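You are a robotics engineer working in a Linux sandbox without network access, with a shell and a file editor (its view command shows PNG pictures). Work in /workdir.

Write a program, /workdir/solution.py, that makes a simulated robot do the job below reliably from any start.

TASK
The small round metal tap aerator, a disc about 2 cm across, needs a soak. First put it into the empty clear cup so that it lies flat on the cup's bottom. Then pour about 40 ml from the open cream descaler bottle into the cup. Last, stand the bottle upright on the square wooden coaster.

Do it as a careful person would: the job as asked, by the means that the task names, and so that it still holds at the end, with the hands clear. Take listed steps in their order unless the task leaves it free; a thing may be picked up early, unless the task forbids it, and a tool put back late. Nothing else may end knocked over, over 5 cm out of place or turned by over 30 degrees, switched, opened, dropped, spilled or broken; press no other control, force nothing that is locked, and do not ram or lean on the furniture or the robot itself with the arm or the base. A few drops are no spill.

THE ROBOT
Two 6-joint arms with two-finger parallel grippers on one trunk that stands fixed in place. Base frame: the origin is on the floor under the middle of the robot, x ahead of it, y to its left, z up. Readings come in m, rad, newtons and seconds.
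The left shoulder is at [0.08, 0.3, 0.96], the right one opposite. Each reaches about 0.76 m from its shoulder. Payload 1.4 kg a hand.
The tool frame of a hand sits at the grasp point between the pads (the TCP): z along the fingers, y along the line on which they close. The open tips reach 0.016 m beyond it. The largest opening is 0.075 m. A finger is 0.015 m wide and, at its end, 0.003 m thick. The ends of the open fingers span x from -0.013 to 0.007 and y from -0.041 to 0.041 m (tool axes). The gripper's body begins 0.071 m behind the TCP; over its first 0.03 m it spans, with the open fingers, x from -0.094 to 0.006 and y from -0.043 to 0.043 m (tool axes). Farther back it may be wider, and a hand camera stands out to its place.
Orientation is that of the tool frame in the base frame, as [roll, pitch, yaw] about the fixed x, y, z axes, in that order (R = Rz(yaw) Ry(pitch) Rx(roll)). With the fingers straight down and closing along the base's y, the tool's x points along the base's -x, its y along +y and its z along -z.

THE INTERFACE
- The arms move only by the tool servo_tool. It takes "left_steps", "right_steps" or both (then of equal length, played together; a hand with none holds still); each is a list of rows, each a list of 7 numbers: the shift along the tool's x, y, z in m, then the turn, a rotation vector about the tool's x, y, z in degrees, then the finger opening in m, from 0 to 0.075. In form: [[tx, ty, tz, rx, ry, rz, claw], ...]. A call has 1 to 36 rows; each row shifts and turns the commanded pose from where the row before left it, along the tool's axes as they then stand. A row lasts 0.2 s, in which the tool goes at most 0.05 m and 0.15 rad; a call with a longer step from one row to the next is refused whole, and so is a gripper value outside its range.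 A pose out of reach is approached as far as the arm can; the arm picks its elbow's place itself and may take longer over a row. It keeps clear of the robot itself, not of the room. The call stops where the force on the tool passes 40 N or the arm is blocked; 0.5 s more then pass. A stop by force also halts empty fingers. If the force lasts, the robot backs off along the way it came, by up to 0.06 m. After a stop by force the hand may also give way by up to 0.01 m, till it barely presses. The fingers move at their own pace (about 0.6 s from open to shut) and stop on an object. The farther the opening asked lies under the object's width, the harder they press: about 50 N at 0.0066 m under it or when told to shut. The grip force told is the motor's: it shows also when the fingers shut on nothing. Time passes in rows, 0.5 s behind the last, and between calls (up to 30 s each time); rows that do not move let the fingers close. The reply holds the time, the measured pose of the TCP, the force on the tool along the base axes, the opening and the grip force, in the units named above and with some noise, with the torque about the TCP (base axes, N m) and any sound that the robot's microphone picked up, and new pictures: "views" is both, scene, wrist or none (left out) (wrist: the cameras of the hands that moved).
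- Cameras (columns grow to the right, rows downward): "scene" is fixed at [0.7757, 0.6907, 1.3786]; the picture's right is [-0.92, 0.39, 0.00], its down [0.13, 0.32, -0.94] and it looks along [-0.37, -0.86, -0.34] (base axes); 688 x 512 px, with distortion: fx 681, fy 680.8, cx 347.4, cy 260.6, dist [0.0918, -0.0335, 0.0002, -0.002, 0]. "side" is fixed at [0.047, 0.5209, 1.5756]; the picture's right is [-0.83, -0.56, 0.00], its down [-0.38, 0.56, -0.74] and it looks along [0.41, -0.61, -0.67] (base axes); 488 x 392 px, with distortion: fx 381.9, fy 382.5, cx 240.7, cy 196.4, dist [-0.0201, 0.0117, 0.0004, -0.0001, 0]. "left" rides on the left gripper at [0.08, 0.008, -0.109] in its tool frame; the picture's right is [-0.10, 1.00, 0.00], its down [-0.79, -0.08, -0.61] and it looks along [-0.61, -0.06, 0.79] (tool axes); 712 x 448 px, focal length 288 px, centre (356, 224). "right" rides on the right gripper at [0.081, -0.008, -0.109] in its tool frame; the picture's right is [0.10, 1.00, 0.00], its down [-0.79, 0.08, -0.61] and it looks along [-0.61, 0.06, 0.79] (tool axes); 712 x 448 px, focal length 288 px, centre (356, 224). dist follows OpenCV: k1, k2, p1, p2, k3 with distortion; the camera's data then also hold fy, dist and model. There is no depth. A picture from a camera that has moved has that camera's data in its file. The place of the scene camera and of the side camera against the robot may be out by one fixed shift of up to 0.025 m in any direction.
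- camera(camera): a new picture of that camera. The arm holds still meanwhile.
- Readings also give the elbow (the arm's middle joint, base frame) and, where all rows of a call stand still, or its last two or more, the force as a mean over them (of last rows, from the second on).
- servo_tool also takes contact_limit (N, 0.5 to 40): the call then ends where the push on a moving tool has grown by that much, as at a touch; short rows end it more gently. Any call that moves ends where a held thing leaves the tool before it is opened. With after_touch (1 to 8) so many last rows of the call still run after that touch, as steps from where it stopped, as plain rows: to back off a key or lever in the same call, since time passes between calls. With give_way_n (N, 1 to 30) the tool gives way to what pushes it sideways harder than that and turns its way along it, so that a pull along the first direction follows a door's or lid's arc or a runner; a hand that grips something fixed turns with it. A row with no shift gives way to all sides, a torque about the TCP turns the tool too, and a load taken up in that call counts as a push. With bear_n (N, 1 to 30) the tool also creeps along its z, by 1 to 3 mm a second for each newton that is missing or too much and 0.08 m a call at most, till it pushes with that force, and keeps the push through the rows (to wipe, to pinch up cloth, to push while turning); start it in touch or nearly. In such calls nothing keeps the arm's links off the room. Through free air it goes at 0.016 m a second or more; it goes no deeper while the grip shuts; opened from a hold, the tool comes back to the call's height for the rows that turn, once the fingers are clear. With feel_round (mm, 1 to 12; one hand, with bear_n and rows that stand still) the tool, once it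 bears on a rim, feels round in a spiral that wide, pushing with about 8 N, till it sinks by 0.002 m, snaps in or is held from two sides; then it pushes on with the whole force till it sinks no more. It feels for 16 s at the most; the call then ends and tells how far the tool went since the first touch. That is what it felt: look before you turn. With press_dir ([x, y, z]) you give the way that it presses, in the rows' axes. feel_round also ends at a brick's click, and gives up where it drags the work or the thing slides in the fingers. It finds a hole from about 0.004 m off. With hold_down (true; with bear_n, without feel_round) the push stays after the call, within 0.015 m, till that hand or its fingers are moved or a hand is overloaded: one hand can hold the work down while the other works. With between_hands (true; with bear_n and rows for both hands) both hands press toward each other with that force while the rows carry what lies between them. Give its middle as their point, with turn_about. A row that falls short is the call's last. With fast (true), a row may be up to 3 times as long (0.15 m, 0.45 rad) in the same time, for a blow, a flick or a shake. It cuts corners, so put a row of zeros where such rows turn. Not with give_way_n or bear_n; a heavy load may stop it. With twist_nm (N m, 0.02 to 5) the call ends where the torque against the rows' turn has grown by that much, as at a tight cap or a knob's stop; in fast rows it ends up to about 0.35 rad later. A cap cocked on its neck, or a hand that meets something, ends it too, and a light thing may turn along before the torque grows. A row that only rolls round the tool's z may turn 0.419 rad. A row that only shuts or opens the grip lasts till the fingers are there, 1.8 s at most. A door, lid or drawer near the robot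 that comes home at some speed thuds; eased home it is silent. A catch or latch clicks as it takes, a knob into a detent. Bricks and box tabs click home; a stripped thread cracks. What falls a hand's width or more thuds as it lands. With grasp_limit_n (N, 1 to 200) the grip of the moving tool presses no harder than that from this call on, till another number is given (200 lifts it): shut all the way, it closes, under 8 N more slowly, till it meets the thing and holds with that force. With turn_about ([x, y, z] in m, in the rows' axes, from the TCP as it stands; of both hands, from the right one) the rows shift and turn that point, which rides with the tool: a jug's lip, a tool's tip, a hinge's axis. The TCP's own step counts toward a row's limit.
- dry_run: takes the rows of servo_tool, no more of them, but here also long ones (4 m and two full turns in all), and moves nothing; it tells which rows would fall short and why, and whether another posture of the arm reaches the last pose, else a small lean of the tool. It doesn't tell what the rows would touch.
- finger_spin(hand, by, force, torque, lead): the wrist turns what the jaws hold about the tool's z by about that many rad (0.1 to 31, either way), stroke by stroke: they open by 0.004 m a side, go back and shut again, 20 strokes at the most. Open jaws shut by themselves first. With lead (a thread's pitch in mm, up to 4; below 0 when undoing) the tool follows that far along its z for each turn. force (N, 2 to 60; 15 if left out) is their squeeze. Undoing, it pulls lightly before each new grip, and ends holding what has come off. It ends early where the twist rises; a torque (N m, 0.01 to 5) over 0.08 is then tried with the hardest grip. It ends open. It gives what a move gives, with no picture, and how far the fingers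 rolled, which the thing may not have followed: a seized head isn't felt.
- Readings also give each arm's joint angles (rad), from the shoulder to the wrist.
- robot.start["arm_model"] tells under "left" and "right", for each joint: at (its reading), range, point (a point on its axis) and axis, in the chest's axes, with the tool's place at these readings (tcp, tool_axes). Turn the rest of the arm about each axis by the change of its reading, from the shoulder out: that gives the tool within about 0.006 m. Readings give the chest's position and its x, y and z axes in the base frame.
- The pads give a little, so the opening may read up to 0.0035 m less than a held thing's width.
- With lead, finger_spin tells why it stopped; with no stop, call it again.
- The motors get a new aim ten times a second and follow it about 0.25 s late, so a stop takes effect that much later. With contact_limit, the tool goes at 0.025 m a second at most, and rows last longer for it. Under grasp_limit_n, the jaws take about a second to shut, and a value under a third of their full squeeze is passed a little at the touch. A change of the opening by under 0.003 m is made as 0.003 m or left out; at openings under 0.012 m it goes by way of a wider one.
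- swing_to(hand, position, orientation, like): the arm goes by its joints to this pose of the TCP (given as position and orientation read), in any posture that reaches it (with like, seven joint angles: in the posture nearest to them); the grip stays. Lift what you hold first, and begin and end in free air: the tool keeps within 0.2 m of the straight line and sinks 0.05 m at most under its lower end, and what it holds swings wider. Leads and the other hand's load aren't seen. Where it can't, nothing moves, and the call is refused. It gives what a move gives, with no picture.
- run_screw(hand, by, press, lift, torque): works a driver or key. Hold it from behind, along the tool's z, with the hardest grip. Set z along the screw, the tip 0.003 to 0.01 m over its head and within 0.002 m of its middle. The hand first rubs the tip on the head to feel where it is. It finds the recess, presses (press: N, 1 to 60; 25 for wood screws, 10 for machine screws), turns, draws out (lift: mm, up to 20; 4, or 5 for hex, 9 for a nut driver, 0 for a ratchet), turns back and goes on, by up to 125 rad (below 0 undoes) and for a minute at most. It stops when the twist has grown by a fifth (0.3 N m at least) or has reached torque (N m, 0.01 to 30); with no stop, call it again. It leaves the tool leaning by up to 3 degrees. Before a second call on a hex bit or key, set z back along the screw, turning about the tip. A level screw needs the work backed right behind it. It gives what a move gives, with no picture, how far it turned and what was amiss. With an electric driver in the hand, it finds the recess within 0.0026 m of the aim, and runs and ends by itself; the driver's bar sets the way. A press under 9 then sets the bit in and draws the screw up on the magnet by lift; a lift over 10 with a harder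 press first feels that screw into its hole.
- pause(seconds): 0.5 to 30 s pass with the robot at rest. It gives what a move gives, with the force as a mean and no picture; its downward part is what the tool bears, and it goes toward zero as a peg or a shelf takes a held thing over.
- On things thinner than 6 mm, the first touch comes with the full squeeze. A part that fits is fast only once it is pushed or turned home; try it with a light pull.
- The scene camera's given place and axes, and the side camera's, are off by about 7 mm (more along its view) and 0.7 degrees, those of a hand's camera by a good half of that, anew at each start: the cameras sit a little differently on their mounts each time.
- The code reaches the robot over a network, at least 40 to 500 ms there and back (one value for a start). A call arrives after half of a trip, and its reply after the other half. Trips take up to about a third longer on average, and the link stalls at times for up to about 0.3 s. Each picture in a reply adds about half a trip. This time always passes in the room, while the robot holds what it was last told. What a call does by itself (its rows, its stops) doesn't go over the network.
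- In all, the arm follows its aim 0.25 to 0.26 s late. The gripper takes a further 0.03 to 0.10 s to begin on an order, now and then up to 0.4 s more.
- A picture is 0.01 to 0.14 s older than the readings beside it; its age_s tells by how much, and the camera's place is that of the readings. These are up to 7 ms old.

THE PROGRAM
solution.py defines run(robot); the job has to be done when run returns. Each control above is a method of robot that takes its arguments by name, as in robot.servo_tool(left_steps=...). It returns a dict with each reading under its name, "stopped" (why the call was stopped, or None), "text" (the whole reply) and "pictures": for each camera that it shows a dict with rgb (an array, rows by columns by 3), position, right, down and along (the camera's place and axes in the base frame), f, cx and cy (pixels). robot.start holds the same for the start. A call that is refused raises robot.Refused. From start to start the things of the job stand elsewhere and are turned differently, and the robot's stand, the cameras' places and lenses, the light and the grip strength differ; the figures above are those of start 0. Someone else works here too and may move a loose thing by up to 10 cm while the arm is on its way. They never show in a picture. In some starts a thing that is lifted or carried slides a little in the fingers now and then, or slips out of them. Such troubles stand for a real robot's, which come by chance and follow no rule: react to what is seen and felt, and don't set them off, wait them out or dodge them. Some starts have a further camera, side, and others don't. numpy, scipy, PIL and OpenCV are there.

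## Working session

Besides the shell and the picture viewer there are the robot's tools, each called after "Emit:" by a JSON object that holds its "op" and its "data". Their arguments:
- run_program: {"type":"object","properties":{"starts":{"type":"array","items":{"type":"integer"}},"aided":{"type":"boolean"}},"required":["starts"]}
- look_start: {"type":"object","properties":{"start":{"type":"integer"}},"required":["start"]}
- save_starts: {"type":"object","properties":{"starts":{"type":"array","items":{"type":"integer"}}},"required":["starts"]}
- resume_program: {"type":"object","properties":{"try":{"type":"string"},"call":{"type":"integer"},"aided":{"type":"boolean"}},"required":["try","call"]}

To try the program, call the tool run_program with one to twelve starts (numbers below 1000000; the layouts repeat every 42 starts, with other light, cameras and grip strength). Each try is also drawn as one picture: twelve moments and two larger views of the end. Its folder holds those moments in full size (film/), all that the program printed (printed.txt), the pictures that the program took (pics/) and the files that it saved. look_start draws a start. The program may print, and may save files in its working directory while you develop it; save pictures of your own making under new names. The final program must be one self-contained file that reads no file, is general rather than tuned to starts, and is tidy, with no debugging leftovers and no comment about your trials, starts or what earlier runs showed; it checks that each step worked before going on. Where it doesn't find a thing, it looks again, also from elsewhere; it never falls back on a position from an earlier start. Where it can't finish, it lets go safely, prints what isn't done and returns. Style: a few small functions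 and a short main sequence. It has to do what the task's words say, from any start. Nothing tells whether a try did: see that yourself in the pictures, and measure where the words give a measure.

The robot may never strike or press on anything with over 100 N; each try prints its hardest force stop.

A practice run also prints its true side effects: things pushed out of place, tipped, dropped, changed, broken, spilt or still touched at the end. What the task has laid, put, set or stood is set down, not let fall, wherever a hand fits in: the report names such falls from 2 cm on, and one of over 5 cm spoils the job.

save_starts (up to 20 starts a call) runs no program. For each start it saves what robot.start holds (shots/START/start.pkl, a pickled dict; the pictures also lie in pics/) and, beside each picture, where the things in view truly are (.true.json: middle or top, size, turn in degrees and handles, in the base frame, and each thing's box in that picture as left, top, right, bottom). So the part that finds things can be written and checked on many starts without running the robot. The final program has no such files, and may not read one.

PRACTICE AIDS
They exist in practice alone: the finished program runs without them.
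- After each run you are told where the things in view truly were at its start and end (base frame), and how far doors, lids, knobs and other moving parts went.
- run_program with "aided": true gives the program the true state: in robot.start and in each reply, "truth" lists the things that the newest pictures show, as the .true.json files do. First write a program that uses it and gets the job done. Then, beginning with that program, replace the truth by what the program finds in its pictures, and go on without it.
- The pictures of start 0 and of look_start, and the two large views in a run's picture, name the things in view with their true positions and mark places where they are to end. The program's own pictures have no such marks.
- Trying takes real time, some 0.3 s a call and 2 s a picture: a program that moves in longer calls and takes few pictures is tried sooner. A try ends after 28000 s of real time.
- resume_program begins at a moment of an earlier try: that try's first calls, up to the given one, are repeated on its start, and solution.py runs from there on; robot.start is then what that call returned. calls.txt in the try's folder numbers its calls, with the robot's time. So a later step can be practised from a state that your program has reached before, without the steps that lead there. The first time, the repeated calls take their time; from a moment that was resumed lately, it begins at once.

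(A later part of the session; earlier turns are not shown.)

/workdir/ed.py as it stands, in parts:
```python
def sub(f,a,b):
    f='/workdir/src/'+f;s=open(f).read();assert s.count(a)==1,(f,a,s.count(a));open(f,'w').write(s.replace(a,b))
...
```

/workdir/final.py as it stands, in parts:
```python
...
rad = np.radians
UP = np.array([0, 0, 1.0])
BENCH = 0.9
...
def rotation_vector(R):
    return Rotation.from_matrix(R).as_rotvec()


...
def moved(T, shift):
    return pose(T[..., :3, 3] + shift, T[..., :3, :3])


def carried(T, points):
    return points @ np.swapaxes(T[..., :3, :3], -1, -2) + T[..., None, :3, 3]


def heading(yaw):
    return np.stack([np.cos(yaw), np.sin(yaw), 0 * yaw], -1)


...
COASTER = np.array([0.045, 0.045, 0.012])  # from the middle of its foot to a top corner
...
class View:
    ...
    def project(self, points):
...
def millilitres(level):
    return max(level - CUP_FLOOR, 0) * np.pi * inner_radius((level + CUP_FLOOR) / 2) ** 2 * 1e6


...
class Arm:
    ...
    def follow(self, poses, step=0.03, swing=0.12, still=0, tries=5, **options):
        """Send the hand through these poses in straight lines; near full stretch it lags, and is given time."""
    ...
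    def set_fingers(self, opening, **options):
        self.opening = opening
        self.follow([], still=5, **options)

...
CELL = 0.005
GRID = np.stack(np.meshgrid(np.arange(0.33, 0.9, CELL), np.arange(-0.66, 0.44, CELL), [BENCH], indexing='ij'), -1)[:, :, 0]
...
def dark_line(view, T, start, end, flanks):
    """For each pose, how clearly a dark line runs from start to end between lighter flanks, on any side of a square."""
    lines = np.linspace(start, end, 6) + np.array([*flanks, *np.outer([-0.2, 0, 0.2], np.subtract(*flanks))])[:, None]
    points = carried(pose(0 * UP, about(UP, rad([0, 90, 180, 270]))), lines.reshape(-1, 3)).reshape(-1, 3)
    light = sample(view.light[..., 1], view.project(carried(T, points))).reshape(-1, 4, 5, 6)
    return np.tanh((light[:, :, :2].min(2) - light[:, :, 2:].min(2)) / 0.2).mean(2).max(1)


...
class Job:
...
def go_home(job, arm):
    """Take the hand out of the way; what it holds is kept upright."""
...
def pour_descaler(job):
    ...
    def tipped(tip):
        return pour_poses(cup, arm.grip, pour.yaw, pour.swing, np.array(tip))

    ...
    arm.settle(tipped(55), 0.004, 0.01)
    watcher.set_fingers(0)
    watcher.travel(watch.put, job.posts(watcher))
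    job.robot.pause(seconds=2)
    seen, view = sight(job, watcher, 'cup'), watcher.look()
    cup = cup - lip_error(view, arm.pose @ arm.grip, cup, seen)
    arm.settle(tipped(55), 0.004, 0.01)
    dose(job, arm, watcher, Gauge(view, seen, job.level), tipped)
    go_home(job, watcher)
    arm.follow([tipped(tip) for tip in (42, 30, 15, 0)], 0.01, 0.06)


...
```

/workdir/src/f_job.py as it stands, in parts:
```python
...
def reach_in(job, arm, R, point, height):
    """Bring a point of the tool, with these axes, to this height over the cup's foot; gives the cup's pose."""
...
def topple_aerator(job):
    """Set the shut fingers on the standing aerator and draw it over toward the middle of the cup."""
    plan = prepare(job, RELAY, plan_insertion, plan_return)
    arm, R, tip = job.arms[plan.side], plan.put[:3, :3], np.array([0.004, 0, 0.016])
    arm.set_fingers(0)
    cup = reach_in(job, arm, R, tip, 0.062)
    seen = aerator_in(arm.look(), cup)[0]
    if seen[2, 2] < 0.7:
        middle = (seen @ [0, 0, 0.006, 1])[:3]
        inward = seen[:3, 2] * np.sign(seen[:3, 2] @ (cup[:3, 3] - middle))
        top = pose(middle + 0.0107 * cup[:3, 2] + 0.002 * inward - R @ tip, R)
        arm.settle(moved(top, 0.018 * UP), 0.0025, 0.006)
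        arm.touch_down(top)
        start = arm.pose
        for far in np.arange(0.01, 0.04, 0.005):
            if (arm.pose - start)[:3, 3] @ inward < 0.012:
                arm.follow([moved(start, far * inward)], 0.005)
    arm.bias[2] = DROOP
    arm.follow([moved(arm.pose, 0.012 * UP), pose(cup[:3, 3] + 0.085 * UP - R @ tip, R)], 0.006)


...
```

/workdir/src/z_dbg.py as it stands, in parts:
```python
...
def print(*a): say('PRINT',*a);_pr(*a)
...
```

```bash
cd /workdir; cat src/c_vis.py src/d_arm.py src/e_find.py
```

```text
# ---------------------------------------------------------------- seeing

# Round things by their profile (radius, height).
PROFILES = {'aerator': [(0.0107, 0), (0.0107, 0.012)], 'cup': [(0.0233, 0.002), (0.0285, 0.06)],
            'bottle': [(0.026, 0), (0.03, 0.006), (0.03, 0.09), (0.018, 0.115), (0.018, 0.13)],
            'below bottle': [(0.03, -0.02), (0.03, 0)], 'mouth': [(0.018, 0), (0.018, 0.012)],
            'cap': [(0.02, 0), (0.02, 0.02)], 'sprayer': [(0.056, 0), (0.062, 0.01), (0.062, 0.13), (0.03, 0.17)]}
PROFILES['held bottle'] = PROFILES['bottle']
COASTER = np.array([0.045, 0.045, 0.012])  # from the middle of its foot to a top corner
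# How clearly a close view has to show a thing.
CLEAR = {'aerator': 1.4, 'aerator in cup': 1.0, 'cup': 0.85, 'bottle': 1.1, 'held bottle': 0.9, 'mouth': 1.6, 'coaster': 1.2}
# The outline of a finger as its hand's camera sees it, in tool axes, with y counted from the pad.
FINGER_EDGE = np.array([[-43.5, 0, -40], [-3.5, 0, 15], [6.5, 1, 15.5], [6.5, 6.8, -11], [6.5, 21.5, -50]]) / 1000


class View:
    """A picture together with its camera."""

    def __init__(self, picture):
        self.axes = np.array([picture[key] for key in ('right', 'down', 'along')])
        self.eye = np.array(picture['position'])
        self.focal = np.array([picture['f'], picture.get('fy', picture['f'])])
        self.centre = np.array([picture['cx'], picture['cy']]) - 0.5
        self.lens = picture.get('dist', np.zeros(4))[:4]
        self.light = np.log(picture['rgb'].astype(np.float32) + 20)
        self.free = np.ones(self.light.shape[:2], np.float32)
        self.cache = {}

    def project(self, points):
        local = (points - self.eye) @ self.axes.T
        x, y = np.moveaxis(local[..., :2] / local[..., 2:].clip(1e-3), -1, 0)
        if np.any(self.lens):
            k1, k2, p1, p2 = self.lens
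            r = np.minimum(x * x + y * y, 1)
            k = 1 + k1 * r + k2 * r * r
            x, y = x * k + 2 * p1 * x * y + p2 * (r + 2 * x * x), y * k + p1 * (r + 2 * y * y) + 2 * p2 * x * y
        return (np.stack([x, y], -1) * self.focal + self.centre).clip(-9000, 9000).astype(np.float32)

    def hide(self, pixels):
        """Leave out the part of the picture that these pixels span."""
        hull = cv2.convexHull(pixels.astype(np.int32))
        cv2.fillPoly(self.free, [hull], 0)
        cv2.polylines(self.free, [hull], True, 0, 5)

    def slopes(self, blur):
        """The gradients of brightness and of greyness, which tells most things from the orange wood."""
        if blur not in self.cache:
            tones = np.dstack([self.light.mean(2), 2 * (self.light[..., 2] - self.light[..., 0])])
            self.cache[blur] = np.dstack([ndimage.gaussian_filter(tones, (blur, blur, 0), order) * blur * 40
                                          for order in ((0, 1, 0), (1, 0, 0))])
        return self.cache[blur]

    def edges(self, pixels, blur):
        """For each piece of some polylines: the gradients across and along it, and whether it is in sight."""
        step, middle = np.diff(pixels, axis=1), (pixels[:, 1:] + pixels[:, :-1]) / 2
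        length = np.linalg.norm(step, axis=-1, keepdims=True)
        x, y = np.split(step / (length + 1e-6), 2, -1)
        dx, dy = np.split(sample(self.slopes(blur), middle), 2, -1)
        return dx * y - dy * x, dx * x + dy * y, sample(self.free, middle) * np.minimum(length[..., 0], 1)


def sample(image, pixels):
    return np.concatenate([cv2.remap(image, part, None, cv2.INTER_LINEAR)
                           for part in np.array_split(pixels, len(pixels) // 30000 + 1)])


def subdivide(line, pieces):
    line = np.asarray(line)
    along = np.r_[0, np.linalg.norm(np.diff(line, axis=0), axis=1).cumsum()]
    return np.stack([np.interp(np.linspace(0, along[-1], pieces + 1), along, values) for values in line.T], -1)


def square(pieces):
    """Points round the top of a unit cube."""
    return subdivide([[1, 1, 1], [-1, 1, 1], [-1, -1, 1], [1, -1, 1], [1, 1, 1]], pieces)


def outline(name, eye):
    """A thing's outline in its own axes, seen from eye: side, foot, side, and the edge of its top."""
    if name == 'coaster':
        rim = square(40)
        facing = (eye[:, None] * rim * (abs(rim) > 0.999))[..., :2].max(-1) > 0.045
        return np.concatenate([rim - UP * facing[..., None], rim + 0 * eye[:, None]], 1) * COASTER
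    profile = np.array(PROFILES[name])
    r, z = subdivide(profile, int(np.clip(profile[-1, 1] * 200, 4, 20))).T
    far = np.hypot(eye[:, :1], eye[:, 1:2])
    edge = np.arccos(np.clip((r + np.gradient(r, z) * (eye[:, 2:] - z)) / far, -1, 1))
    arc = np.linspace(-1, 1, 13)[1:]
    back = np.where((eye[:, 2:] > z[-1]) | (name == 'cup'), np.pi + (np.pi - edge[:, -1:]) * arc, -edge[:, -1:] * arc)
    angle = np.hstack([-edge[:, ::-1], edge[:, :1] * arc, edge[:, 1:], back, edge[:, -1:] * arc])
    r, z = (np.r_[v[::-1], [v[0]] * 12, v[1:], [v[-1]] * 24] for v in (r, z))
    return r[:, None] * heading(angle + np.arctan2(eye[:, 1:2], eye[:, :1])) + z[:, None] * UP


def drawn(view, name, T, pieces=None):
    """The pixels of a thing's outline for each of these poses."""
    line = outline(name, ((view.eye - T[:, None, :3, 3]) @ T[:, :3, :3])[:, 0])
    if pieces:
        line = line[:, np.linspace(0, line.shape[1] - 1, pieces + 1).round().astype(int)]
    return view.project(carried(T, line))


def strength(across, along, seen, most=np.inf):
    """How well edges in the picture follow some polylines, with each piece counting this much at most."""
    each = np.minimum(np.log1p((across ** 2).sum(-1)) - np.log1p((along ** 2).sum(-1)), most)
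    return (each * seen).sum(1) / (seen.sum(1) + 0.15 * seen.shape[1])


def climb(score, start, steps, rounds=7):
    """Search on ever finer grids about start, along the given steps, for the best score."""
    grid = np.array(list(product(*[[0, -1, 1] if len(steps) > 3 else [0, -1, 1, -2, 2]] * len(steps)))) @ steps
    for scale in 0.7 ** np.arange(rounds):
        tries = start + scale * grid
        scores = score(tries)
        start = tries[scores.argmax()]
    return start, scores.max()


def camera_offset(shots):
    """How far a hand's camera sits from where it is said to, in its own axes, by the look of the open fingers."""
    def score(offsets, blur):
        total = 0
        for (view, T), flip in product(shots, (1, -1)):
            edge = carried(T, (subdivide(FINGER_EDGE, 60) + [0, OPEN / 2, 0]) * [1, flip, 1])
            across, along, _ = view.edges(view.project(edge - (offsets @ view.axes)[:, None]), blur)
            total += strength(across, along, np.ones(across.shape[:2]))
        return total / len(shots) / 2

    grid = np.array(list(product(*[np.arange(-0.011, 0.012, 0.001)] * 2, np.arange(-0.012, 0.013, 0.002))))
    return climb(lambda offsets: score(offsets, 1), grid[score(grid, 2).argmax()], 0.0005 * np.eye(3))


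def dark_sides(view, T):
    """For each pose of the coaster, how clearly the sides that face the camera are darker than its top and the bench."""
    rim = square(80)[1::2]
    outward = rim * (abs(rim) > 0.999) * [0.006, 0.006, 0]
    facing = ((view.eye - T[:, None, :3, 3]) @ T[:, :3, :3])[:, 0] @ outward.T > 0.006 * 0.06
    pixels = [view.project(carried(T, rim * COASTER + shift)) for shift in (-outward, -0.006 * UP, outward - 0.012 * UP)]
    (top, side, bench), seen = (sample(view.light[..., 1], p) for p in pixels), sample(view.free, pixels[1]) * facing
    return (np.tanh((np.minimum(top, bench) - side) / 0.4) * seen).sum(1) / (seen.sum(1) + 3)


def clutter(view, pixels, blur):
    """How far from plain the picture is within the neck and shoulder of these outlines of the bottle."""
    one, other = pixels[:, 1:7], pixels[:, 51:45:-1]
    across, along, seen = view.edges(np.vstack([one + part * (other - one) for part in (0.25, 0.5, 0.75)]), blur)
    return ((np.log1p((across ** 2 + along ** 2).sum(-1)) * seen).sum(1) / (seen.sum(1) + 1)).reshape(3, -1).mean(0)


def likeness(view, name, T, blur):
    """How well the picture shows a thing at each of these poses."""
    pixels = drawn(view, name, T)
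    across, along, seen = view.edges(pixels, blur)
    if name == 'cup':  # its edges are faint, so a few strong ones behind it must not win
        return strength(across, along, seen, 2.3)
    if 'bottle' not in name:
        return strength(across, along, seen) + (1.5 * dark_sides(view, T) if name == 'coaster' else 0)
    # The label's dark band has edges like the foot, but the foot is greyer than what is below and the sides end there.
    across[:, 20:32] *= across[:, 20:32, 1:] > 0
    below = drawn(view, 'below bottle', T)
    longer = sum(strength(*view.edges(side, blur)).clip(0) for side in (below[:, :5], below[:, 16:21]))
    busy = (clutter(view, pixels, blur) - 0.7 * blur).clip(0) if name == 'bottle' else 0  # a held neck is in shadow
    return strength(across, along, seen) - longer / 4 - busy


def fit(view, name, guess, reach):
    """The pose at which a close view shows the thing, within about reach along guess's axes, and how clearly."""
    radius, height = np.max(PROFILES.get(name, [(0.055, 0.012)]), 0)
    middle = guess[:3, 3] + height / 2 * guess[:3, 2]

    def poses(changes):
        R = guess[:3, :3] @ turn(changes[..., 3:] * [1, 1, 0]) @ about(UP, changes[..., 5])
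        return pose(middle + changes[..., :3] - height / 2 * R[..., 2], R)

    def doubt(changes):
        return ((changes[..., :3] @ guess[:3, :3] / reach) ** 2).sum(-1) / 2 + 4 * (changes[..., 3:5] ** 2).sum(-1)

    def score(changes, blur=1):
        return likeness(view, name, poses(changes), blur) - doubt(changes)

    ray = middle - view.eye
    depth, across = np.linalg.norm(ray), np.cross(ray, guess[:3, 2])
    shifts = np.array([3, 3, 1.5 * depth / max(radius, height / 2)]) * depth / view.focal[0]
    steps = np.diag([0, 0, 0, 0.12, 0.12, 0.16])
    steps[:3, :3] = [shift * v / np.linalg.norm(v) for shift, v in zip(shifts, (across, np.cross(across, ray), ray))]
    spans, spin = [np.arange(-n, n + 1) for n in np.max(reach) // shifts + 1], [5] * (name == 'coaster')
    tries = np.stack(np.meshgrid(*spans, 0, 0, range(10 if spin else 1), indexing='ij'), -1) @ steps
    scores, near = np.full(tries.shape[:-1], -np.inf), doubt(tries) < 0.8
    scores[near] = score(tries[near], 2)
    peaks = near & (scores == ndimage.maximum_filter(scores, (3, 3, 1, 1, 1, 3)))
    starts = tries[peaks][scores[peaks].argsort()[-6 if spin else -14:]]
    steps = steps[[0, 1, 2, 3, 4] + spin] / 3
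    best = max((climb(score, start, steps, 4) for start in starts), key=lambda found: found[1])
    change, clearness = climb(score, best[0], steps, 9)
    return poses(change), clearness + doubt(change)


def aerator_in(view, cup):
    """The aerator's pose in the cup, lying or on its edge, whichever the view shows more clearly, and how clearly."""
    middle, toward = (cup @ [0, 0, CUP_FLOOR + 0.0107, 1])[:3], np.arctan2(*(view.eye - cup[:3, 3])[1::-1])
    wall = drawn(view, 'cup', cup[None])[0].round().astype(np.int32)
    cv2.polylines(view.free, [wall[:13], wall[24:37]], False, 0, 7)
    fits = [fit(view, 'aerator', cup @ pose(CUP_FLOOR * UP, np.eye(3)), (0.02, 0.02, 0.005))]
    for yaw in toward + rad(np.arange(-75, 76, 30)):
        guess = pose(middle - 0.006 * heading(yaw), cup[:3, :3] @ aim(yaw, np.pi / 2))
        seen, clearness = fit(view, 'aerator', guess, (0.005, 0.018, 0.018))
        if distance((seen @ [0, 0, 0.006, 1])[:3], middle) < 0.019:
            fits.append((seen, clearness - 0.2))  # of several fits, one is often good by chance
    return max(fits, key=lambda found: found[1])


class Gauge:
    """Follows the rising level in the cup from a camera at rest: the surface is a greenish ellipse with a dark edge."""

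    def __init__(self, view, cup, level):
        self.heights = np.arange(level, 0.045, 0.0005)
        eye = (view.eye - cup[:3, 3]) @ cup[:3, :3]
        arc = np.arctan2(eye[1], eye[0]) + np.linspace(-1.25, 1.25, 40)
        z = self.heights[:, None, None]
        ring, outward = inner_radius(z) * heading(np.r_[arc, arc + np.pi]) + z * UP, np.repeat([-UP, UP], 40, 0)
        self.rings = [carried(cup, ring + offset * outward) for offset in (-0.002, -0.001, 0, 0.002, 0.003)]
        self.earlier = [self.contrasts(view)]
        self.belief = 100 * (level - self.heights)

    def contrasts(self, view):
        """Along the surface's edge, for each level: how much greener it is within, how dark the edge is, the light."""
        light = cv2.GaussianBlur(view.light, (0, 0), 0.6)
        rings = np.array([sample(light, view.project(ring)) for ring in self.rings])
        green, bright = rings[..., 1] - rings[..., 0], rings.mean(-1)
        return np.array([25 * (green[1] + green[2] - green[3] - green[4]),
                         5 * (bright[0] - 2 * bright[2] + bright[3]), bright.min(0)])

    def level(self, view):
        """The likeliest level, given this picture and that the level only rises, a little at a time."""
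        contrasts = self.contrasts(view)
        change = contrasts - self.earlier[0]
        green, dark = np.tanh(change[:2]) * (abs(change[2]) < 0.5)  # a hand in the way changes the light much more
        evidence = 0.2 * green[:, :40].mean(1) + 0.8 * green[:, 40:].mean(1) + 0.4 * dark.mean(1)
        evidence[:8] = np.r_[0.28, evidence[1:8].clip(max=0.32)]  # a wet floor looks much like a low level
        rise = self.heights[:, None] - self.heights
        self.belief = evidence + (0.6 * self.belief - (rise / np.where(rise > 0, 0.016, 0.003)) ** 2).max(1)
        if self.belief.argmax() == 0:
            self.earlier = self.earlier[-2:] + [contrasts]
        return self.heights[self.belief.argmax()]


def inner_radius(height):
    return 0.0235 + height / 12


def millilitres(level):
    return max(level - CUP_FLOOR, 0) * np.pi * inner_radius((level + CUP_FLOOR) / 2) ** 2 * 1e6


# ---------------------------------------------------------------- one arm

DROOP = 0.006  # the hands hang about this much lower than they are read


class Arm:
    """Moves a hand by poses, and looks through its camera."""

    def __init__(self, robot, side):
        self.robot, self.side, self.name = robot, side, 'left' if side > 0 else 'right'
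        self.read(robot.start)
        self.command, self.bias, self.opening = self.pose, np.zeros(3), OPEN
        self.camera_offset = np.zeros(3)
        self.holding = self.grip = None
        self.droop = DROOP  # as last seen at a grip

    def read(self, reply):
        self.pose = pose(reply[self.name + '_position'],
                         Rotation.from_euler('xyz', reply[self.name + '_orientation']).as_matrix())
        self.width, self.clock = reply[self.name + '_gripper_width'], reply['t']

    def load(self):
        return load_balls(self.holding, self.grip) if self.holding else []

    def within_reach(self, T, span=0.5152):
        return moved(T, -1.1 * max(posture(T, self.side)[1] - span, 0) * heading(bearing(self.side, T[:3, 3])))

    def stations(self, goal, step, swing):
        """Poses on the straight way to goal, the closer together the straighter the elbow is."""
        way = between(self.command, goal, 400)
        change = np.linalg.inv(self.command) @ way[0]
        least = max(np.linalg.norm(change[:3, 3]) / step, np.linalg.norm(rotation_vector(change[:3, :3])) / swing)
        rows = (10 * abs(np.gradient(np.log(posture(way, self.side)[0][:, 2])))).clip(least + 1e-6).cumsum()
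        return way[np.searchsorted(rows, np.linspace(0, rows[-1], int(rows[-1]) + 2)[1:])]

    def follow(self, poses, step=0.03, swing=0.12, still=0, tries=5, **options):
        """Send the hand through these poses in straight lines; near full stretch it lags, and is given time."""
        rows, ends = [], []
        for goal in poses:
            for T in self.stations(self.within_reach(moved(goal, self.bias)), step, swing):
                change, self.command = np.linalg.inv(self.command) @ T, T
                rows.append([*change[:3, 3].tolist(), *np.degrees(rotation_vector(change[:3, :3])).tolist(), self.opening])
                still = max(still, 4 * int(posture(T, self.side)[1] > 0.485))
            ends.append(len(rows))
        rows += [[0] * 6 + [self.opening]] * still
        for first in range(0, len(rows), 36):
            reply = self.robot.servo_tool(**{self.name + '_steps': rows[first:first + 36]}, **options)
            self.read(reply)
            short = re.search(r'out of reach.*?row (\d+)', reply['text'])
            missed = np.linalg.norm((self.command - self.pose)[:3, 3])
            if reply['stopped'] or short:
                self.command = self.pose
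            if self.holding and (self.width < 0.007 or 'left the tool' in str(reply['stopped'])):
                self.holding = None
                raise Setback(f'something slipped out of the {self.name} hand')
            if reply['stopped'] or short and missed > 0.045 and not tries:
                raise Setback(f"the {self.name} hand was held up: {reply['stopped'] or 'out of reach'}")
            if short:  # a row that falls short ends the call
                rest = [goal for goal, end in zip(poses, ends) if end > first + int(short[1]) and missed > 0.045]
                return self.follow(rest, step, swing, tries=tries - 1)

    def settle(self, T, tolerance=0.0025, step=0.02):
        """Go to a pose, and make up for the soft joints until it is read there."""
        self.follow([T], step)
        for _ in range(4):
            error = (T - self.pose)[:3, 3]
            if np.linalg.norm(error * [1, 1, 0.7]) < tolerance:
                break
            self.bias = (self.bias + 0.8 * error).clip(-0.035, 0.035)
            self.follow([T])

    def travel(self, goal, posts):
        """Go to a pose by a way that keeps clear of the posts."""
        self.bias = UP * (self.bias[2] if self.holding == 'bottle' else DROOP)
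        pace = (0.015, 0.06) if self.holding else ()
        self.follow(plan_way(self.pose, goal, self.side, posts, self.width, self.load()), *pace)

    def swing_to(self, T):
        self.read(self.robot.swing_to(hand=self.name, position=T[:3, 3].tolist(),
                                      orientation=Rotation.from_matrix(T[:3, :3]).as_euler('xyz').tolist()))
        self.command, self.bias = T, np.zeros(3)

    def set_fingers(self, opening, **options):
        self.opening = opening
        self.follow([], still=5, **options)

    def touch_down(self, T):
        """Sink from above the pose T until the hand or its load rests on something."""
        goal, stalled = moved(T, 0.012 * UP), 0
        self.follow([goal], 0.01)
        while stalled < 3 + max((self.pose - T)[2, 3] - 0.008, 0) / 0.005:
            height, goal = self.pose[2, 3], moved(goal, -0.003 * UP)
            if height < T[2, 3] - 0.025:
                raise Setback('there is nothing to stand on')
            self.bias[:2] += 0.5 * (T - self.pose)[:2, 3] * (stalled == 0)
            self.follow([goal], still=1)
            stalled = stalled + 1 if height - self.pose[2, 3] < 0.0008 else 0
        self.bias[2] -= (self.pose - goal)[2, 3]

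    def look(self, past_load=False):
        """A picture from the hand's camera, with the fingers left out, and the bottle too if asked."""
        view = View(self.robot.camera(camera=self.name)['pictures'][self.name])
        view.eye = view.eye + self.camera_offset @ view.axes
        finger = np.vstack([FINGER_EDGE, [[0.0065, 0.025, -0.07], [-0.09, 0, -0.06]]]) + [0, self.width / 2, 0]
        for corners in (finger, finger * [1, -1, 1], list(product([0.008, -0.09], [-0.05, 0.05], [-0.062, -0.1]))):
            view.hide(view.project(carried(self.pose, np.array(corners))))
        if past_load and self.holding:
            view.hide(drawn(view, self.holding, (self.pose @ self.grip)[None])[0])
        return view


# ---------------------------------------------------------------- finding things on the bench

CELL = 0.005
GRID = np.stack(np.meshgrid(np.arange(0.33, 0.9, CELL), np.arange(-0.66, 0.44, CELL), [BENCH], indexing='ij'), -1)[:, :, 0]
SPINS = {'coaster': rad(np.arange(0, 90, 11.25)), 'pad': rad(np.arange(0, 180, 15))}
TONES = np.float32([[1, 1, 1], [-8, 0, 8], [-8, -5, 8], [8, -13, 5]])  # bright, grey, grey for its brightness, red
# How much each cue speaks for a thing.
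LOOKS = {'aerator': [-14, 8, 3, 3, 1, 2, 2, -2, 7, 2, 3, -9, -6, 5],
         'cup': [-9, 11, 7, -3, 0, 4, 1, -11, -1, 7, -6, -2, 0, 1],
         'bottle': [-23, 14, 9, 0, 2, 1, -3, 3, -1, 2, 1, 2, 1, 10],
         'coaster': [-23, 6, 1, 2, -4, 4, 4, -3, 4, -4, -5, 2, 5, 5, 9, 10],
         'sprayer': [-23, 17, 2, 10, 3, 7, 2, -7, -1, -1, 6, 7, 3, -6],
         'cap': [-14, 5, 8, 2, -3, 5, 6, 3, -4, 2, 1, -1, -4, 2]}
SURE = 7.5  # the votes that a thing needs


def tones(view):
    """The picture in tones, and how much each pixel looks like the bench's wood."""
    image, bench = cv2.GaussianBlur(view.light, (0, 0), 0.8) @ TONES.T, view.project(GRID[16:90:2, 54:194:2])
    wood = np.median(sample(image, bench)[sample(view.free, bench) > 0.9], 0)
    return image, np.exp(-(((image - wood) / np.float32([2, 2, 1.5, 0.5])) ** 2).sum(-1) / 2)


def dark_line(view, T, start, end, flanks):
    """For each pose, how clearly a dark line runs from start to end between lighter flanks, on any side of a square."""
    lines = np.linspace(start, end, 6) + np.array([*flanks, *np.outer([-0.2, 0, 0.2], np.subtract(*flanks))])[:, None]
    points = carried(pose(0 * UP, about(UP, rad([0, 90, 180, 270]))), lines.reshape(-1, 3)).reshape(-1, 3)
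    light = sample(view.light[..., 1], view.project(carried(T, points))).reshape(-1, 4, 5, 6)
    return np.tanh((light[:, :, :2].min(2) - light[:, :, 2:].min(2)) / 0.2).mean(2).max(1)


def cues(view, name, spin):
    """Cells where a thing might stand, with cues: edges, contrast, and how plain and wooden it is in and about it."""
    T = pose(GRID.reshape(-1, 3), about(UP, spin))
    pixels = view.project(carried(T, square(24) * COASTER)) if name == 'coaster' else drawn(view, name, T, 24)
    across, along, seen = view.edges(pixels, 1.3 if view.focal[0] < 450 else 2.2)
    edge = np.tanh((np.log1p((across ** 2).sum(-1)) - np.log1p((along ** 2).sum(-1))) / 1.5) * seen
    cells = np.flatnonzero(edge.mean(1) >= min(edge.mean(1).max(), 0.2))
    edge, pixels, T, (image, wood) = edge[cells], pixels[cells], T[cells], tones(view)
    rings = [pixels + part * (pixels - pixels.mean(1, keepdims=True)) for part in (-0.4, 0.4)]
    inner, outer = (sample(image, ring) for ring in rings)
    contrast = np.tanh(inner - outer) * (sample(view.free, rings[0]) * sample(view.free, rings[1]))[..., None]
    columns = [np.ones(len(T)), edge.mean(1), edge.reshape(-1, 4, 6).mean(2).min(1), contrast.mean(1),
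               abs(contrast[..., :3]).mean(1), *(np.tanh(ring.std(1).mean(1)) for ring in (inner, outer)),
               *(sample(wood, ring).mean(1) for ring in rings)]
    if name == 'coaster':  # it has a dark split and dark sides
        columns += [dark_line(view, T, [0.012, 0, 0.012], [0.04, 0, 0.012], [[0, 0.007, 0], [0, -0.007, 0]]),
                    dark_line(view, T, [0.045, -0.04, 0.006], [0.045, 0.04, 0.006], [[-0.01, 0, 0.006], [0.01, 0, -0.006]])]
    return cells, np.column_stack(columns)


def evidence(view, name, spin):
    """For each cell of the bench, how much this view speaks for the thing standing there."""
    if name == 'pad':  # a red oblong
        red = ((view.light @ np.float32([1, -2, 1]) - 0.15) / 0.25).clip(0, 1) * view.free
        size = (abs((GRID[:29, :29] - GRID[14, 14]) @ about(UP, spin))[..., :2] - [0.04, 0.025]).max(-1)
        kernel = sum(sign * part / part.sum() for sign, part in ((1, size < 0), (-1, abs(size - 0.015) < 0.01)))
        return 8 * cv2.filter2D(sample(red, view.project(GRID + 0.015 * UP)), -1, kernel).clip(0)
    cells, found = cues(view, name, spin)
    scores = np.zeros(GRID.shape[:2], np.float32)
    scores.flat[cells] = (found @ LOOKS[name] + 4).clip(0, 8)
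    return scores


def votes(view, name):
    """A view's evidence for each spin and cell, spread because the view may be a few centimetres out."""
    slack = -(np.arange(-14, 15) * CELL / 0.018) ** 2 / 2
    scores = np.array([evidence(view, name, spin) for spin in SPINS.get(name, [0])])
    return ndimage.grey_dilation(ndimage.grey_dilation(scores, structure=slack[None, :, None]), structure=slack[None, None])


def front_edge(views, limit):
    """How far ahead, short of limit, the bench's light top begins."""
    x, slant = np.array(list(product(np.arange(0.26, limit, 0.002), np.arange(-0.08, 0.09, 0.01)))).T
    y, found = np.linspace(-0.3, 0.3, 61), []
    lines = np.stack(np.broadcast_arrays(x[:, None] + slant[:, None] * y, y, BENCH), -1)
    for view in views:
        near, far = (view.project(lines + [shift, 0, 0]) for shift in (-0.006, 0.006))
        step = sample(view.light[..., 1], far) - sample(view.light[..., 1], near)
        found.append(x[(np.tanh(step / 0.4) * sample(view.free, near) * sample(view.free, far)).mean(1).argmax()])
    return np.median(found)


def find_things(views, names, sure=SURE):
    """The feet of those of the named things that the views agree on; the clearest take their places first."""
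    for view, name in product(views, names):
        if name not in view.cache:
            view.cache[name] = votes(view, name)
    totals, places = {name: sum(view.cache[name] for view in views) for name in names}, {}
    while totals and max(total.max() for total in totals.values()) > sure:
        name = max(totals, key=lambda name: totals[name].max())
        spin, row, column = np.unravel_index(totals[name].argmax(), totals.pop(name).shape)
        places[name] = foot = GRID[row, column]
        if name == 'pad':
            places['pad'], places['pad end'] = (foot + end * heading(SPINS[name][spin]) for end in (-0.018, 0.018))
        for other, total in totals.items():
            if {name, other} not in ({'aerator', 'cup'}, {'bottle', 'coaster'}):
                total[:, distance(GRID, foot) < ROOM[name][0][0] + ROOM[other][0][0] - 0.02] = 0
    return places
```

```bash
cd /workdir; cat src/z_dbg.py src/y_aid.py so.sh ed.py; ls runs | tail -20
```

```text
# ================= development only: logging =================
import pickle, traceback
np.set_printoptions(suppress=True, precision=4, linewidth=200)
KEY={'aerator':'tap aerator','cup':'dosing cup','bottle':'descaler bottle','coaster':'split wooden coaster','pad':'paint pad','sprayer':'pressure sprayer','cap':'descaler cap'}
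LOG=[];TRUTH={};STATE={'n':0,'t':0};_OUT=open('out.txt','w')
def say(*a): _OUT.write('%3d %5.1f '%(STATE['n'],STATE['t'])+' '.join(map(str,a))+'\n');_OUT.flush()
def mm(v): return (np.asarray(v)*1e3).round(1)
class Spy:
    def __init__(s,r): s.r=r;s.start=r.start;s.Refused=r.Refused;s.note(r.start)
    def note(s,r):
        STATE['t']=r.get('t',STATE['t'])
        for t in r.get('truth',[]):
            for k,n in KEY.items():
                if t['name']==n:
                    if k in TRUTH and 'JOB' in globals() and k not in [a.holding for a in JOB.arms.values()] and np.linalg.norm(np.subtract(t['centre'],TRUTH[k]['centre']))>.004: say('MOVED',k,TRUTH[k]['centre'],t['centre'],t.get('tilt'))
                    TRUTH[k]=t
        for l in r.get('text','').split('\n'):
            if any(w in l for w in('sound','reach','stopped','heard')): say('TEXT',l[:120],r.get('left_contact_force'),r.get('right_contact_force'))
    def __getattr__(s,name):
        def call(**k):
            STATE['n']+=1;r=getattr(s.r,name)(**k);s.note(r);return r
        return call
def tfoot(k):
    t=TRUTH.get(k);return None if t is None else np.r_[t['centre'][:2],t['foot_top_z'][0]]
_vi=View.__init__
def vi(s,p):
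    _vi(s,p);s.pic=p;s.truth=dict(TRUTH);s.n=STATE['n']
View.__init__=vi
def pack(v): return dict(pic=v.pic,eye=v.eye,free=cv2.imencode('.png',(v.free*255).astype(np.uint8))[1],truth=v.truth,n=v.n)
_fit=fit
def fit(view,name,guess,reach):
    T,c=_fit(view,name,guess,reach);LOG.append(dict(kind='fit',view=pack(view),name=name,guess=guess,reach=reach,T=T,c=c,arms={s:a.pose for s,a in JOB.arms.items()}))
    f=tfoot(name);say('fit#%d'%(len(LOG)-1),name,'%.2f'%c,'moved',mm((T-guess)[:3,3]),'lean',np.degrees(T[:2,2]).round(1),'' if f is None else 'vs truth %s tilt %s'%(mm(T[:3,3]-f),TRUTH[name]['tilt']))
    return T,c
_level=Gauge.level
def level(s,view):
    l=_level(s,view);LOG.append(dict(kind='level',view=pack(view),level=l));b=TRUTH.get('bottle',{})
    say('level#%d %.1f mm %.1f ml'%(len(LOG)-1,l*1e3,millilitres(l)),b.get('tilt'),b.get('centre'),['%.2f'%np.degrees(np.arccos((T@a.grip)[2,2])) for a in JOB.arms.values() if a.holding for T in(a.command,a.pose)]);return l
Gauge.level=level
def wrap(obj,name,fmt):
    f=getattr(obj,name) if obj else globals()[name]
    def g(*a,**k):
        n=STATE['n'];r=f(*a,**k);say(name,'(%d calls)'%(STATE['n']-n),fmt(r,*a,**k));return r
    setattr(obj,name,g) if obj else globals().__setitem__(name,g)
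def yt(T): return None if T is None else '%s %d/%d'%(T[:3,3].round(3),np.degrees(np.arctan2(T[1,2],T[0,2])),np.degrees(np.arccos(-T[2,2])))
wrap(Arm,'settle',lambda r,s,T,*a:'%s err %s bias %s'%(s.name,mm((s.pose-T)[:3,3]),mm(s.bias)))
wrap(Arm,'touch_down',lambda r,s,T:'%s err %s bias %s'%(s.name,mm((s.pose-T)[:3,3]),mm(s.bias)))
wrap(Arm,'travel',lambda r,s,T,p:'%s to %s err %s'%(s.name,yt(T),mm((s.pose-T)[:3,3])))
wrap(Arm,'set_fingers',lambda r,s,o,**k:'%s %.3f -> %.4f'%(s.name,o,s.width))
wrap(None,'prepare',lambda p,*a:'risk %.2f side %d take %s put %s'%(p.risk,p.side,yt(p.take),yt(p.put)))
wrap(None,'stands_on_coaster',lambda r,*a:(r,[TRUTH.get(k,{}).get('centre') for k in('bottle','coaster')]))
wrap(None,'front_edge',lambda r,*a:round(r,3))
wrap(None,'lip_error',lambda r,*a:mm(r))
wrap(None,'aerator_in',lambda r,*a:'%.2f upright %.2f true tilt %s'%(r[1],r[0][2,2],TRUTH.get('aerator',{}).get('tilt')))
wrap(None,'let_go',lambda r,a,*b:{k:(t['centre'],t['tilt'],t['yaw']) for k,t in TRUTH.items() if k in('aerator','cup','bottle')})
wrap(None,'plan_relay',lambda r,*a:r and (r[0],r[1],r[2].risk,r[2].side))
wrap(None,'plan_watched_pour',lambda r,*a:'%.2f yaw %d swing %d watch %.2f %s'%(r[0].risk,np.degrees(r[0].yaw),np.degrees(r[0].swing),r[1].risk,yt(r[1].put)))
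wrap(None,'take',lambda r,j,n,h,p:'%s grip %s'%(n,mm(j.arms[p.side].grip[:3,3])))
wrap(None,'check_grip',lambda r,a:'grip %s %s'%(mm(a.grip[:3,3]),np.degrees(np.arctan2(a.grip[1:3,2],-a.grip[0,2])).round(1)))
wrap(None,'camera_offset',lambda r,*a:(mm(r[0]),round(r[1],2)))
_find=globals().get('find_things')
def find_things(views,names,*a):
    if not names: return {}
    kind='survey' if 'cap' in names or a else 'glance'
    LOG.append(dict(kind=kind,views=[pack(v) for v in views],truth=dict(TRUTH)))
    P=_find(views,names,*a);LOG[-1]['places']=dict(P);say(kind+'#%d'%(len(LOG)-1),{k:tuple(map(float,(p[:2].round(3) if k not in TRUTH else mm((p-tfoot(k))[:2])))) for k,p in P.items()},'missing',set(names)-set(P));return P
_ji=Job.__init__
def ji(s,r):
    global JOB;_ji(s,r);JOB=s
Job.__init__=ji
_pr=print
def print(*a): say('PRINT',*a);_pr(*a)
_run=run
def run(robot):
    try: _run(Spy(robot))
    except Exception: say(traceback.format_exc());_pr(traceback.format_exc().split('\n')[-2])
    finally: pickle.dump(LOG,open('log.pkl','wb'))

def run(robot):
    robot.start['pictures'] = {'scene': None}
    job = Job(robot)
    for arm in job.arms.values():
        arm.set_fingers(0)
        arm.follow([moved(arm.pose, max(1.05 - arm.pose[2, 3], 0.001) * UP)], 0.01)
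        arm.follow([lookout(arm.side, 'aside')])
        arm.set_fingers(OPEN)
    job.delivered = True
    survey(job)
    put_aerator_in_cup(job)
    print('end', TRUTH['aerator'], TRUTH['cup'])
#!/bin/bash
# short view of a run's log
grep -v -e "level#" -e set_fingers -e " settle" runs/$1*/out.txt | sed -E 's/np.float64\(([0-9.]{4})[0-9]*\)/\1/g; s/\(([0-9]+) calls\) //; s/ +/ /g; s/\.0([],)])/\1/g; s/missing set\(\)//' | awk '/MOVED/{if(m==$4)next; m=$4; print; next}{m="";print}' | cut -c1-${2:-170}
def sub(f,a,b):
    f='/workdir/src/'+f;s=open(f).read();assert s.count(a)==1,(f,a,s.count(a));open(f,'w').write(s.replace(a,b))
def span(f,a,b,new):
    f='/workdir/src/'+f;s=open(f).read();i=s.index(a);j=s.index(b,i+1) if b else len(s);open(f,'w').write(s[:i]+new+s[j:])
045_start25
045_start28
045_start6
045_start8
046_start0
047_start2
048_start1
048_start13
048_start14
048_start15
048_start16
048_start17
048_start18
048_start19
048_start22
048_start3
048_start4
048_start5
049_start2
050_start2
```

```bash
cd /workdir; rm src/y_aid.py; grep -v -e set_fingers -e "level#" runs/050_start2/out.txt | grep -e touch_down -e aerator_in -e MOVED -e "settle" -e "fit.*cup" | cut -c1-170 | sed -E 's/ +/ /g' | head -90
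```

```text
 23 175.4 fit#1 cup 1.39 moved [-0.1 -6.6 8.2] lean [-3.9 2.7] vs truth [ 1.9 -0.6 14.2] tilt 0
 23 175.4 aerator_in (0 calls) 1.69 upright 0.05 true tilt 90
 28 190.8 fit#9 cup 1.43 moved [ 2.2 -12.7 6. ] lean [-2.7 -1. ] vs truth [ 4.1 -13.3 12. ] tilt 0
 32 199.7 settle (4 calls) left err [-0.2 -0.2 -1.6] bias [-1.2 -0.9 -2.2]
 33 199.7 fit#10 cup 1.50 moved [-1.8 0.1 -0.2] lean [-2.8 0. ] vs truth [ 2.2 -13.2 11.9] tilt 0
 34 199.7 aerator_in (0 calls) 1.40 upright 0.02 true tilt 90
 36 205.5 settle (2 calls) left err [-0.5 -0.9 -0.1] bias [0.5 0.5 0.8]
 43 214.3 touch_down (7 calls) left err [ 3.5 -3.7 -0.6] bias [ 1.2 1.4 -4.7]
 51 230.1 fit#18 cup 1.65 moved [2. 8.1 2.6] lean [-5.4 2.9] vs truth [ 5.3 -6.2 8.6] tilt 0
 51 230.1 aerator_in (0 calls) 1.85 upright 0.00 true tilt 90
 56 245.4 fit#26 cup 1.36 moved [-2.9 -9.1 6.1] lean [-2.3 0.5] vs truth [ 2.4 -15.3 12.1] tilt 0
 58 250.4 settle (2 calls) left err [-0.5 0.8 -3.1] bias [-1.1 -0.6 -3.4]
 59 250.4 fit#27 cup 1.51 moved [-1.3 0.8 -0.2] lean [-2.8 0.1] vs truth [ 1.1 -14.5 11.9] tilt 0
 60 250.4 aerator_in (0 calls) 1.31 upright 0.00 true tilt 90
 62 256.3 settle (2 calls) left err [ 0.6 -0.7 0.9] bias [ 1.3 1.3 -0.3]
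 69 265.0 touch_down (7 calls) left err [ 5.3 -4.3 -0.7] bias [ 1.1 1.7 -5.6]
 77 280.8 fit#35 cup 1.56 moved [ 2.8 10.3 3.2] lean [-3.9 0.7] vs truth [ 3.9 -3.2 9.2] tilt 0
 77 280.8 aerator_in (0 calls) 1.74 upright 0.06 true tilt 90
 82 296.3 fit#43 cup 1.41 moved [ -0.6 -11. 6.2] lean [-2.6 0.1] vs truth [ 3.3 -14.2 12.2] tilt 0
 84 301.4 settle (2 calls) left err [-0.2 0.3 0.2] bias [-0.7 -0.5 -2.7]
 85 301.4 fit#44 cup 1.46 moved [-1.6 0.8 -0.2] lean [-2.9 0.1] vs truth [ 1.7 -13.3 12. ] tilt 0
 86 301.4 aerator_in (0 calls) 0.82 upright 0.02 true tilt 90
 89 308.4 settle (3 calls) left err [-0. 1.3 -1.6] bias [ 2.1 1.3 -2.1]
 97 318.4 touch_down (8 calls) left err [ 3.2 -3.3 -0.9] bias [ -0.4 1.6 -10.2]
104 332.8 fit#52 cup 1.69 moved [3.5 9.6 3.1] lean [-3.9 0.5] vs truth [ 4.1 -3.7 9.1] tilt 0
104 332.8 aerator_in (0 calls) 1.77 upright 0.01 true tilt 90
109 348.2 fit#60 cup 1.39 moved [-1.3 -9.6 6.6] lean [-2.8 -0.4] vs truth [ 2.8 -13.3 12.6] tilt 0
111 353.4 settle (2 calls) left err [-0.3 0.2 -0.9] bias [-0. -0.2 -3.8]
112 353.4 fit#61 cup 1.53 moved [-3.1 -0.1 0.1] lean [-2.3 0.5] vs truth [ -0.3 -13.4 12.8] tilt 0
113 353.4 aerator_in (0 calls) 1.43 upright -0.04 true tilt 90
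116 360.4 settle (3 calls) left err [-0.3 -0.2 -1.7] bias [2.2 2.5 3. ]
125 371.7 touch_down (9 calls) left err [ 4.3 -4.7 -1.2] bias [ 0.3 3.7 -7.8]
126 373.2 MOVED aerator [0.456, -0.053, 0.915] [0.451, -0.047, 0.914] 90
133 386.5 fit#69 cup 1.45 moved [-3.2 11.4 2. ] lean [-4.6 2.2] vs truth [ 4.5 -6. 8. ] tilt 0
133 386.5 aerator_in (0 calls) 1.87 upright -0.05 true tilt 90
138 401.9 fit#77 cup 1.41 moved [-0.2 -7.8 7.1] lean [-5.6 0.9] vs truth [ 4.3 -13.8 13.1] tilt 0
141 407.1 settle (3 calls) left err [ 0.1 0.3 -1.4] bias [-0.1 0.1 -0.3]
142 407.1 fit#78 cup 1.54 moved [-1.8 0.8 -0.6] lean [-5. 0.7] vs truth [ 2.4 -13. 12.5] tilt 0
143 407.1 aerator_in (0 calls) 1.17 upright -0.03 true tilt 90
145 412.2 settle (2 calls) left err [-0.3 -1.2 -2.8] bias [0.7 1.8 2.8]
154 423.5 touch_down (9 calls) left err [ 2.7 -3.4 -1. ] bias [-0.3 3.6 -8.3]
155 425.0 MOVED aerator [0.446, -0.047, 0.915] [0.443, -0.043, 0.915] 90
158 432.0 MOVED aerator [0.44, -0.042, 0.917] [0.434, -0.042, 0.914] 90
158 432.0 MOVED cup [0.434, -0.052, 0.933] [0.43, -0.052, 0.93] 0
162 438.1 fit#86 cup 1.52 moved [-7.4 14.9 2. ] lean [-4.3 -0.1] vs truth [ 5. -3.1 8. ] tilt 0
162 438.1 aerator_in (0 calls) 1.64 upright 0.08 true tilt 90
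167 453.4 fit#94 cup 1.64 moved [-4. -6. 12.8] lean [-5.9 2.3] vs truth [ 1. -9.1 18.8] tilt 0
169 457.5 settle (2 calls) left err [-0. -0.1 -2.2] bias [-0.4 0.3 -4.2]
170 457.5 fit#95 cup 1.72 moved [-1. -3.6 -3.5] lean [-3.8 1.9] vs truth [ -0. -12.7 15.3] tilt 0
171 457.5 aerator_in (0 calls) 1.40 upright -0.06 true tilt 90
175 464.8 settle (4 calls) left err [0.6 0. 1.2] bias [0.6 3. 4.1]
185 477.3 touch_down (10 calls) left err [ 2.4 -4.9 -3.9] bias [-0.7 2.6 -6.9]
186 478.8 MOVED aerator [0.435, -0.041, 0.915] [0.438, -0.044, 0.915] 91
189 485.8 MOVED aerator [0.435, -0.045, 0.919] [0.426, -0.045, 0.914] 90
189 485.8 MOVED cup [0.424, -0.049, 0.933] [0.419, -0.049, 0.93] 0
193 492.0 fit#103 cup 1.71 moved [-4.5 12.8 0.8] lean [-3.9 1.1] vs truth [ 6.5 -3. 6.8] tilt 0
193 492.0 aerator_in (0 calls) 1.60 upright 0.09 true tilt 90
198 507.3 fit#111 cup 1.69 moved [-8. -6.4 8.2] lean [-1.8 -1.3] vs truth [-1.5 -9.4 14.2] tilt 0
201 512.5 settle (3 calls) left err [-0.2 -0.1 -3. ] bias [-0.9 1. -0.3]
202 512.5 fit#112 cup 1.75 moved [-1.5 0.7 2. ] lean [-3.5 1.2] vs truth [-3. -8.7 16.2] tilt 0
203 512.5 aerator_in (0 calls) 1.47 upright -0.08 true tilt 90
205 517.5 settle (2 calls) left err [-1.3 -1.2 -0.5] bias [ 0.4 2.3 -8. ]
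214 528.8 touch_down (9 calls) left err [ 1.8 -1.9 -7.7] bias [ 1.2 3.9 -12.4]
218 533.9 MOVED aerator [0.426, -0.048, 0.916] [0.42, -0.051, 0.918] 141
219 538.8 MOVED aerator [0.42, -0.051, 0.918] [0.418, -0.05, 0.91] 180
223 545.0 fit#120 cup 1.62 moved [6.8 5.3 1.3] lean [-3.9 1. ] vs truth [ 5.8 -3.4 7.3] tilt 0
223 545.0 aerator_in (0 calls) 2.30 upright 1.00 true tilt 180
```

```bash
cd /workdir; python3 - <<'E'
from ed import *
sub('f_job.py',"""    arm.set_fingers(0)
    cup = reach_in(job, arm, R, tip, 0.062)
""","""    job.places.setdefault('home', job.places['cup'])
    arm.set_fingers(0)
    cup = reach_in(job, arm, R, tip, 0.062)
""")
sub('f_job.py',"        start = arm.pose\n        for far","        start = moved(arm.pose, -0.003 * UP)\n        for far")
E
awk 'length>120{print FILENAME": "FNR": "length": "$0}' src/[a-f]_*.py
```

```text
src/b_plan.py: 11: 121: # Ways to hold a thing: tilts of the fingers, and for each the TCP's height over the foot and distance short of the axis.
src/b_plan.py: 73: 123:     height = np.interp(tips, [0, 30, 55, 65, 75, 85], [0.17, 0.14, 0.106, 0.098, 0.092, 0.09]) + 0.014 * (abs(swing) - 0.9)
src/c_vis.py: 13: 125: CLEAR = {'aerator': 1.4, 'aerator in cup': 1.0, 'cup': 0.85, 'bottle': 1.1, 'held bottle': 0.9, 'mouth': 1.6, 'coaster': 1.2}
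src/c_vis.py: 136: 121:     """For each pose of the coaster, how clearly the sides that face the camera are darker than its top and the bench."""
src/c_vis.py: 140: 121:     pixels = [view.project(carried(T, rim * COASTER + shift)) for shift in (-outward, -0.006 * UP, outward - 0.012 * UP)]
src/d_arm.py: 44: 123:                 rows.append([*change[:3, 3].tolist(), *np.degrees(rotation_vector(change[:3, :3])).tolist(), self.opening])
src/e_find.py: 6: 123: GRID = np.stack(np.meshgrid(np.arange(0.33, 0.9, CELL), np.arange(-0.66, 0.44, CELL), [BENCH], indexing='ij'), -1)[:, :, 0]
src/e_find.py: 50: 124:                     dark_line(view, T, [0.045, -0.04, 0.006], [0.045, 0.04, 0.006], [[-0.01, 0, 0.006], [0.01, 0, -0.006]])]
src/e_find.py: 71: 124:     return ndimage.grey_dilation(ndimage.grey_dilation(scores, structure=slack[None, :, None]), structure=slack[None, None])
src/f_job.py: 204: 122:         return setting ** 3 + min(stage({**job.places, arm.holding: spot}).risk, 1.5) ** 3 if setting < 1 else 9 + setting
src/f_job.py: 251: 121:     ahead, deepest = heading(np.arctan2(R[1, 2], R[0, 2])), np.interp(np.arccos(-R[2, 2]), rad([23, 34]), [0.037, 0.044])
```

```bash
cd /workdir; python3 - <<'E'
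from ed import *
sub('b_plan.py',"# Ways to hold a thing: tilts of the fingers, and for each the TCP's height over the foot and distance short of the axis.","# Ways to hold a thing: tilts of the fingers, and for each how far the TCP is over the foot and short of the axis.")
sub('b_plan.py',"[0.17, 0.14, 0.106, 0.098, 0.092, 0.09]) + 0.014 * (abs(swing) - 0.9)\n","[0.17, 0.14, 0.106, 0.098, 0.092, 0.09])\n    height = height + 0.014 * (abs(swing) - 0.9)\n")
sub('c_vis.py',"'held bottle': 0.9, 'mouth': 1.6, 'coaster': 1.2}","'held bottle': 0.9, 'mouth': 1.6,\n         'coaster': 1.2}")
sub('c_vis.py',"how clearly the sides that face the camera are darker than its top and the bench.","how clearly its near sides are darker than its top and the bench.")
sub('c_vis.py',"    pixels = [view.project(carried(T, rim * COASTER + shift)) for shift in (-outward, -0.006 * UP, outward - 0.012 * UP)]\n","    shifts = -outward, -0.006 * UP, outward - 0.012 * UP\n    pixels = [view.project(carried(T, rim * COASTER + shift)) for shift in shifts]\n")
sub('d_arm.py',"rows.append([*change[:3, 3].tolist(), *np.degrees(rotation_vector(change[:3, :3])).tolist(), self.opening])","rows.append(np.r_[change[:3, 3], np.degrees(rotation_vector(change[:3, :3])), self.opening].tolist())")
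sub('e_find.py',"GRID = np.stack(np.meshgrid(np.arange(0.33, 0.9, CELL), np.arange(-0.66, 0.44, CELL), [BENCH], indexing='ij'), -1)[:, :, 0]","GRID = np.array([[[x, y, BENCH] for y in np.arange(-0.66, 0.44, CELL)] for x in np.arange(0.33, 0.9, CELL)])")
sub('e_find.py',"""        columns += [dark_line(view, T, [0.012, 0, 0.012], [0.04, 0, 0.012], [[0, 0.007, 0], [0, -0.007, 0]]),
                    dark_line(view, T, [0.045, -0.04, 0.006], [0.045, 0.04, 0.006], [[-0.01, 0, 0.006], [0.01, 0, -0.006]])]
""","""        split = [0.012, 0, 0.012], [0.04, 0, 0.012], [[0, 0.007, 0], [0, -0.007, 0]]
        side = [0.045, -0.04, 0.006], [0.045, 0.04, 0.006], [[-0.01, 0, 0.006], [0.01, 0, -0.006]]
        columns += [dark_line(view, T, *split), dark_line(view, T, *side)]
""")
sub('e_find.py',"    return ndimage.grey_dilation(ndimage.grey_dilation(scores, structure=slack[None, :, None]), structure=slack[None, None])","    scores = ndimage.grey_dilation(scores, structure=slack[None, :, None])\n    return ndimage.grey_dilation(scores, structure=slack[None, None])")
sub('f_job.py',"        return setting ** 3 + min(stage({**job.places, arm.holding: spot}).risk, 1.5) ** 3 if setting < 1 else 9 + setting\n","        if setting >= 1:\n            return 9 + setting\n        return setting ** 3 + min(stage({**job.places, arm.holding: spot}).risk, 1.5) ** 3\n")
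sub('f_job.py',"    ahead, deepest = heading(np.arctan2(R[1, 2], R[0, 2])), np.interp(np.arccos(-R[2, 2]), rad([23, 34]), [0.037, 0.044])\n","    ahead = heading(np.arctan2(R[1, 2], R[0, 2]))\n    deepest = np.interp(np.arccos(-R[2, 2]), rad([23, 34]), [0.037, 0.044])\n")
sub('f_job.py',"    go_home(job, watcher)\n    arm.follow([tipped(tip) for tip in (42","    print(f'The cup holds about {millilitres(job.level):.0f} ml.')\n    go_home(job, watcher)\n    arm.follow([tipped(tip) for tip in (42")
E
./build.sh; python3 -c "
import final, numpy as np
print(final.GRID.shape, final.GRID[3,4], final.GRID.dtype)"; python3 -m pyflakes final.py 2>/dev/null; ls src; cp -r src src_bak_1955
```

```text
1283 final.py
(115, 220, 3) [ 0.345 -0.64   0.9  ] float64
a_geo.py
b_plan.py
c_vis.py
d_arm.py
e_find.py
f_job.py
z_dbg.py
```

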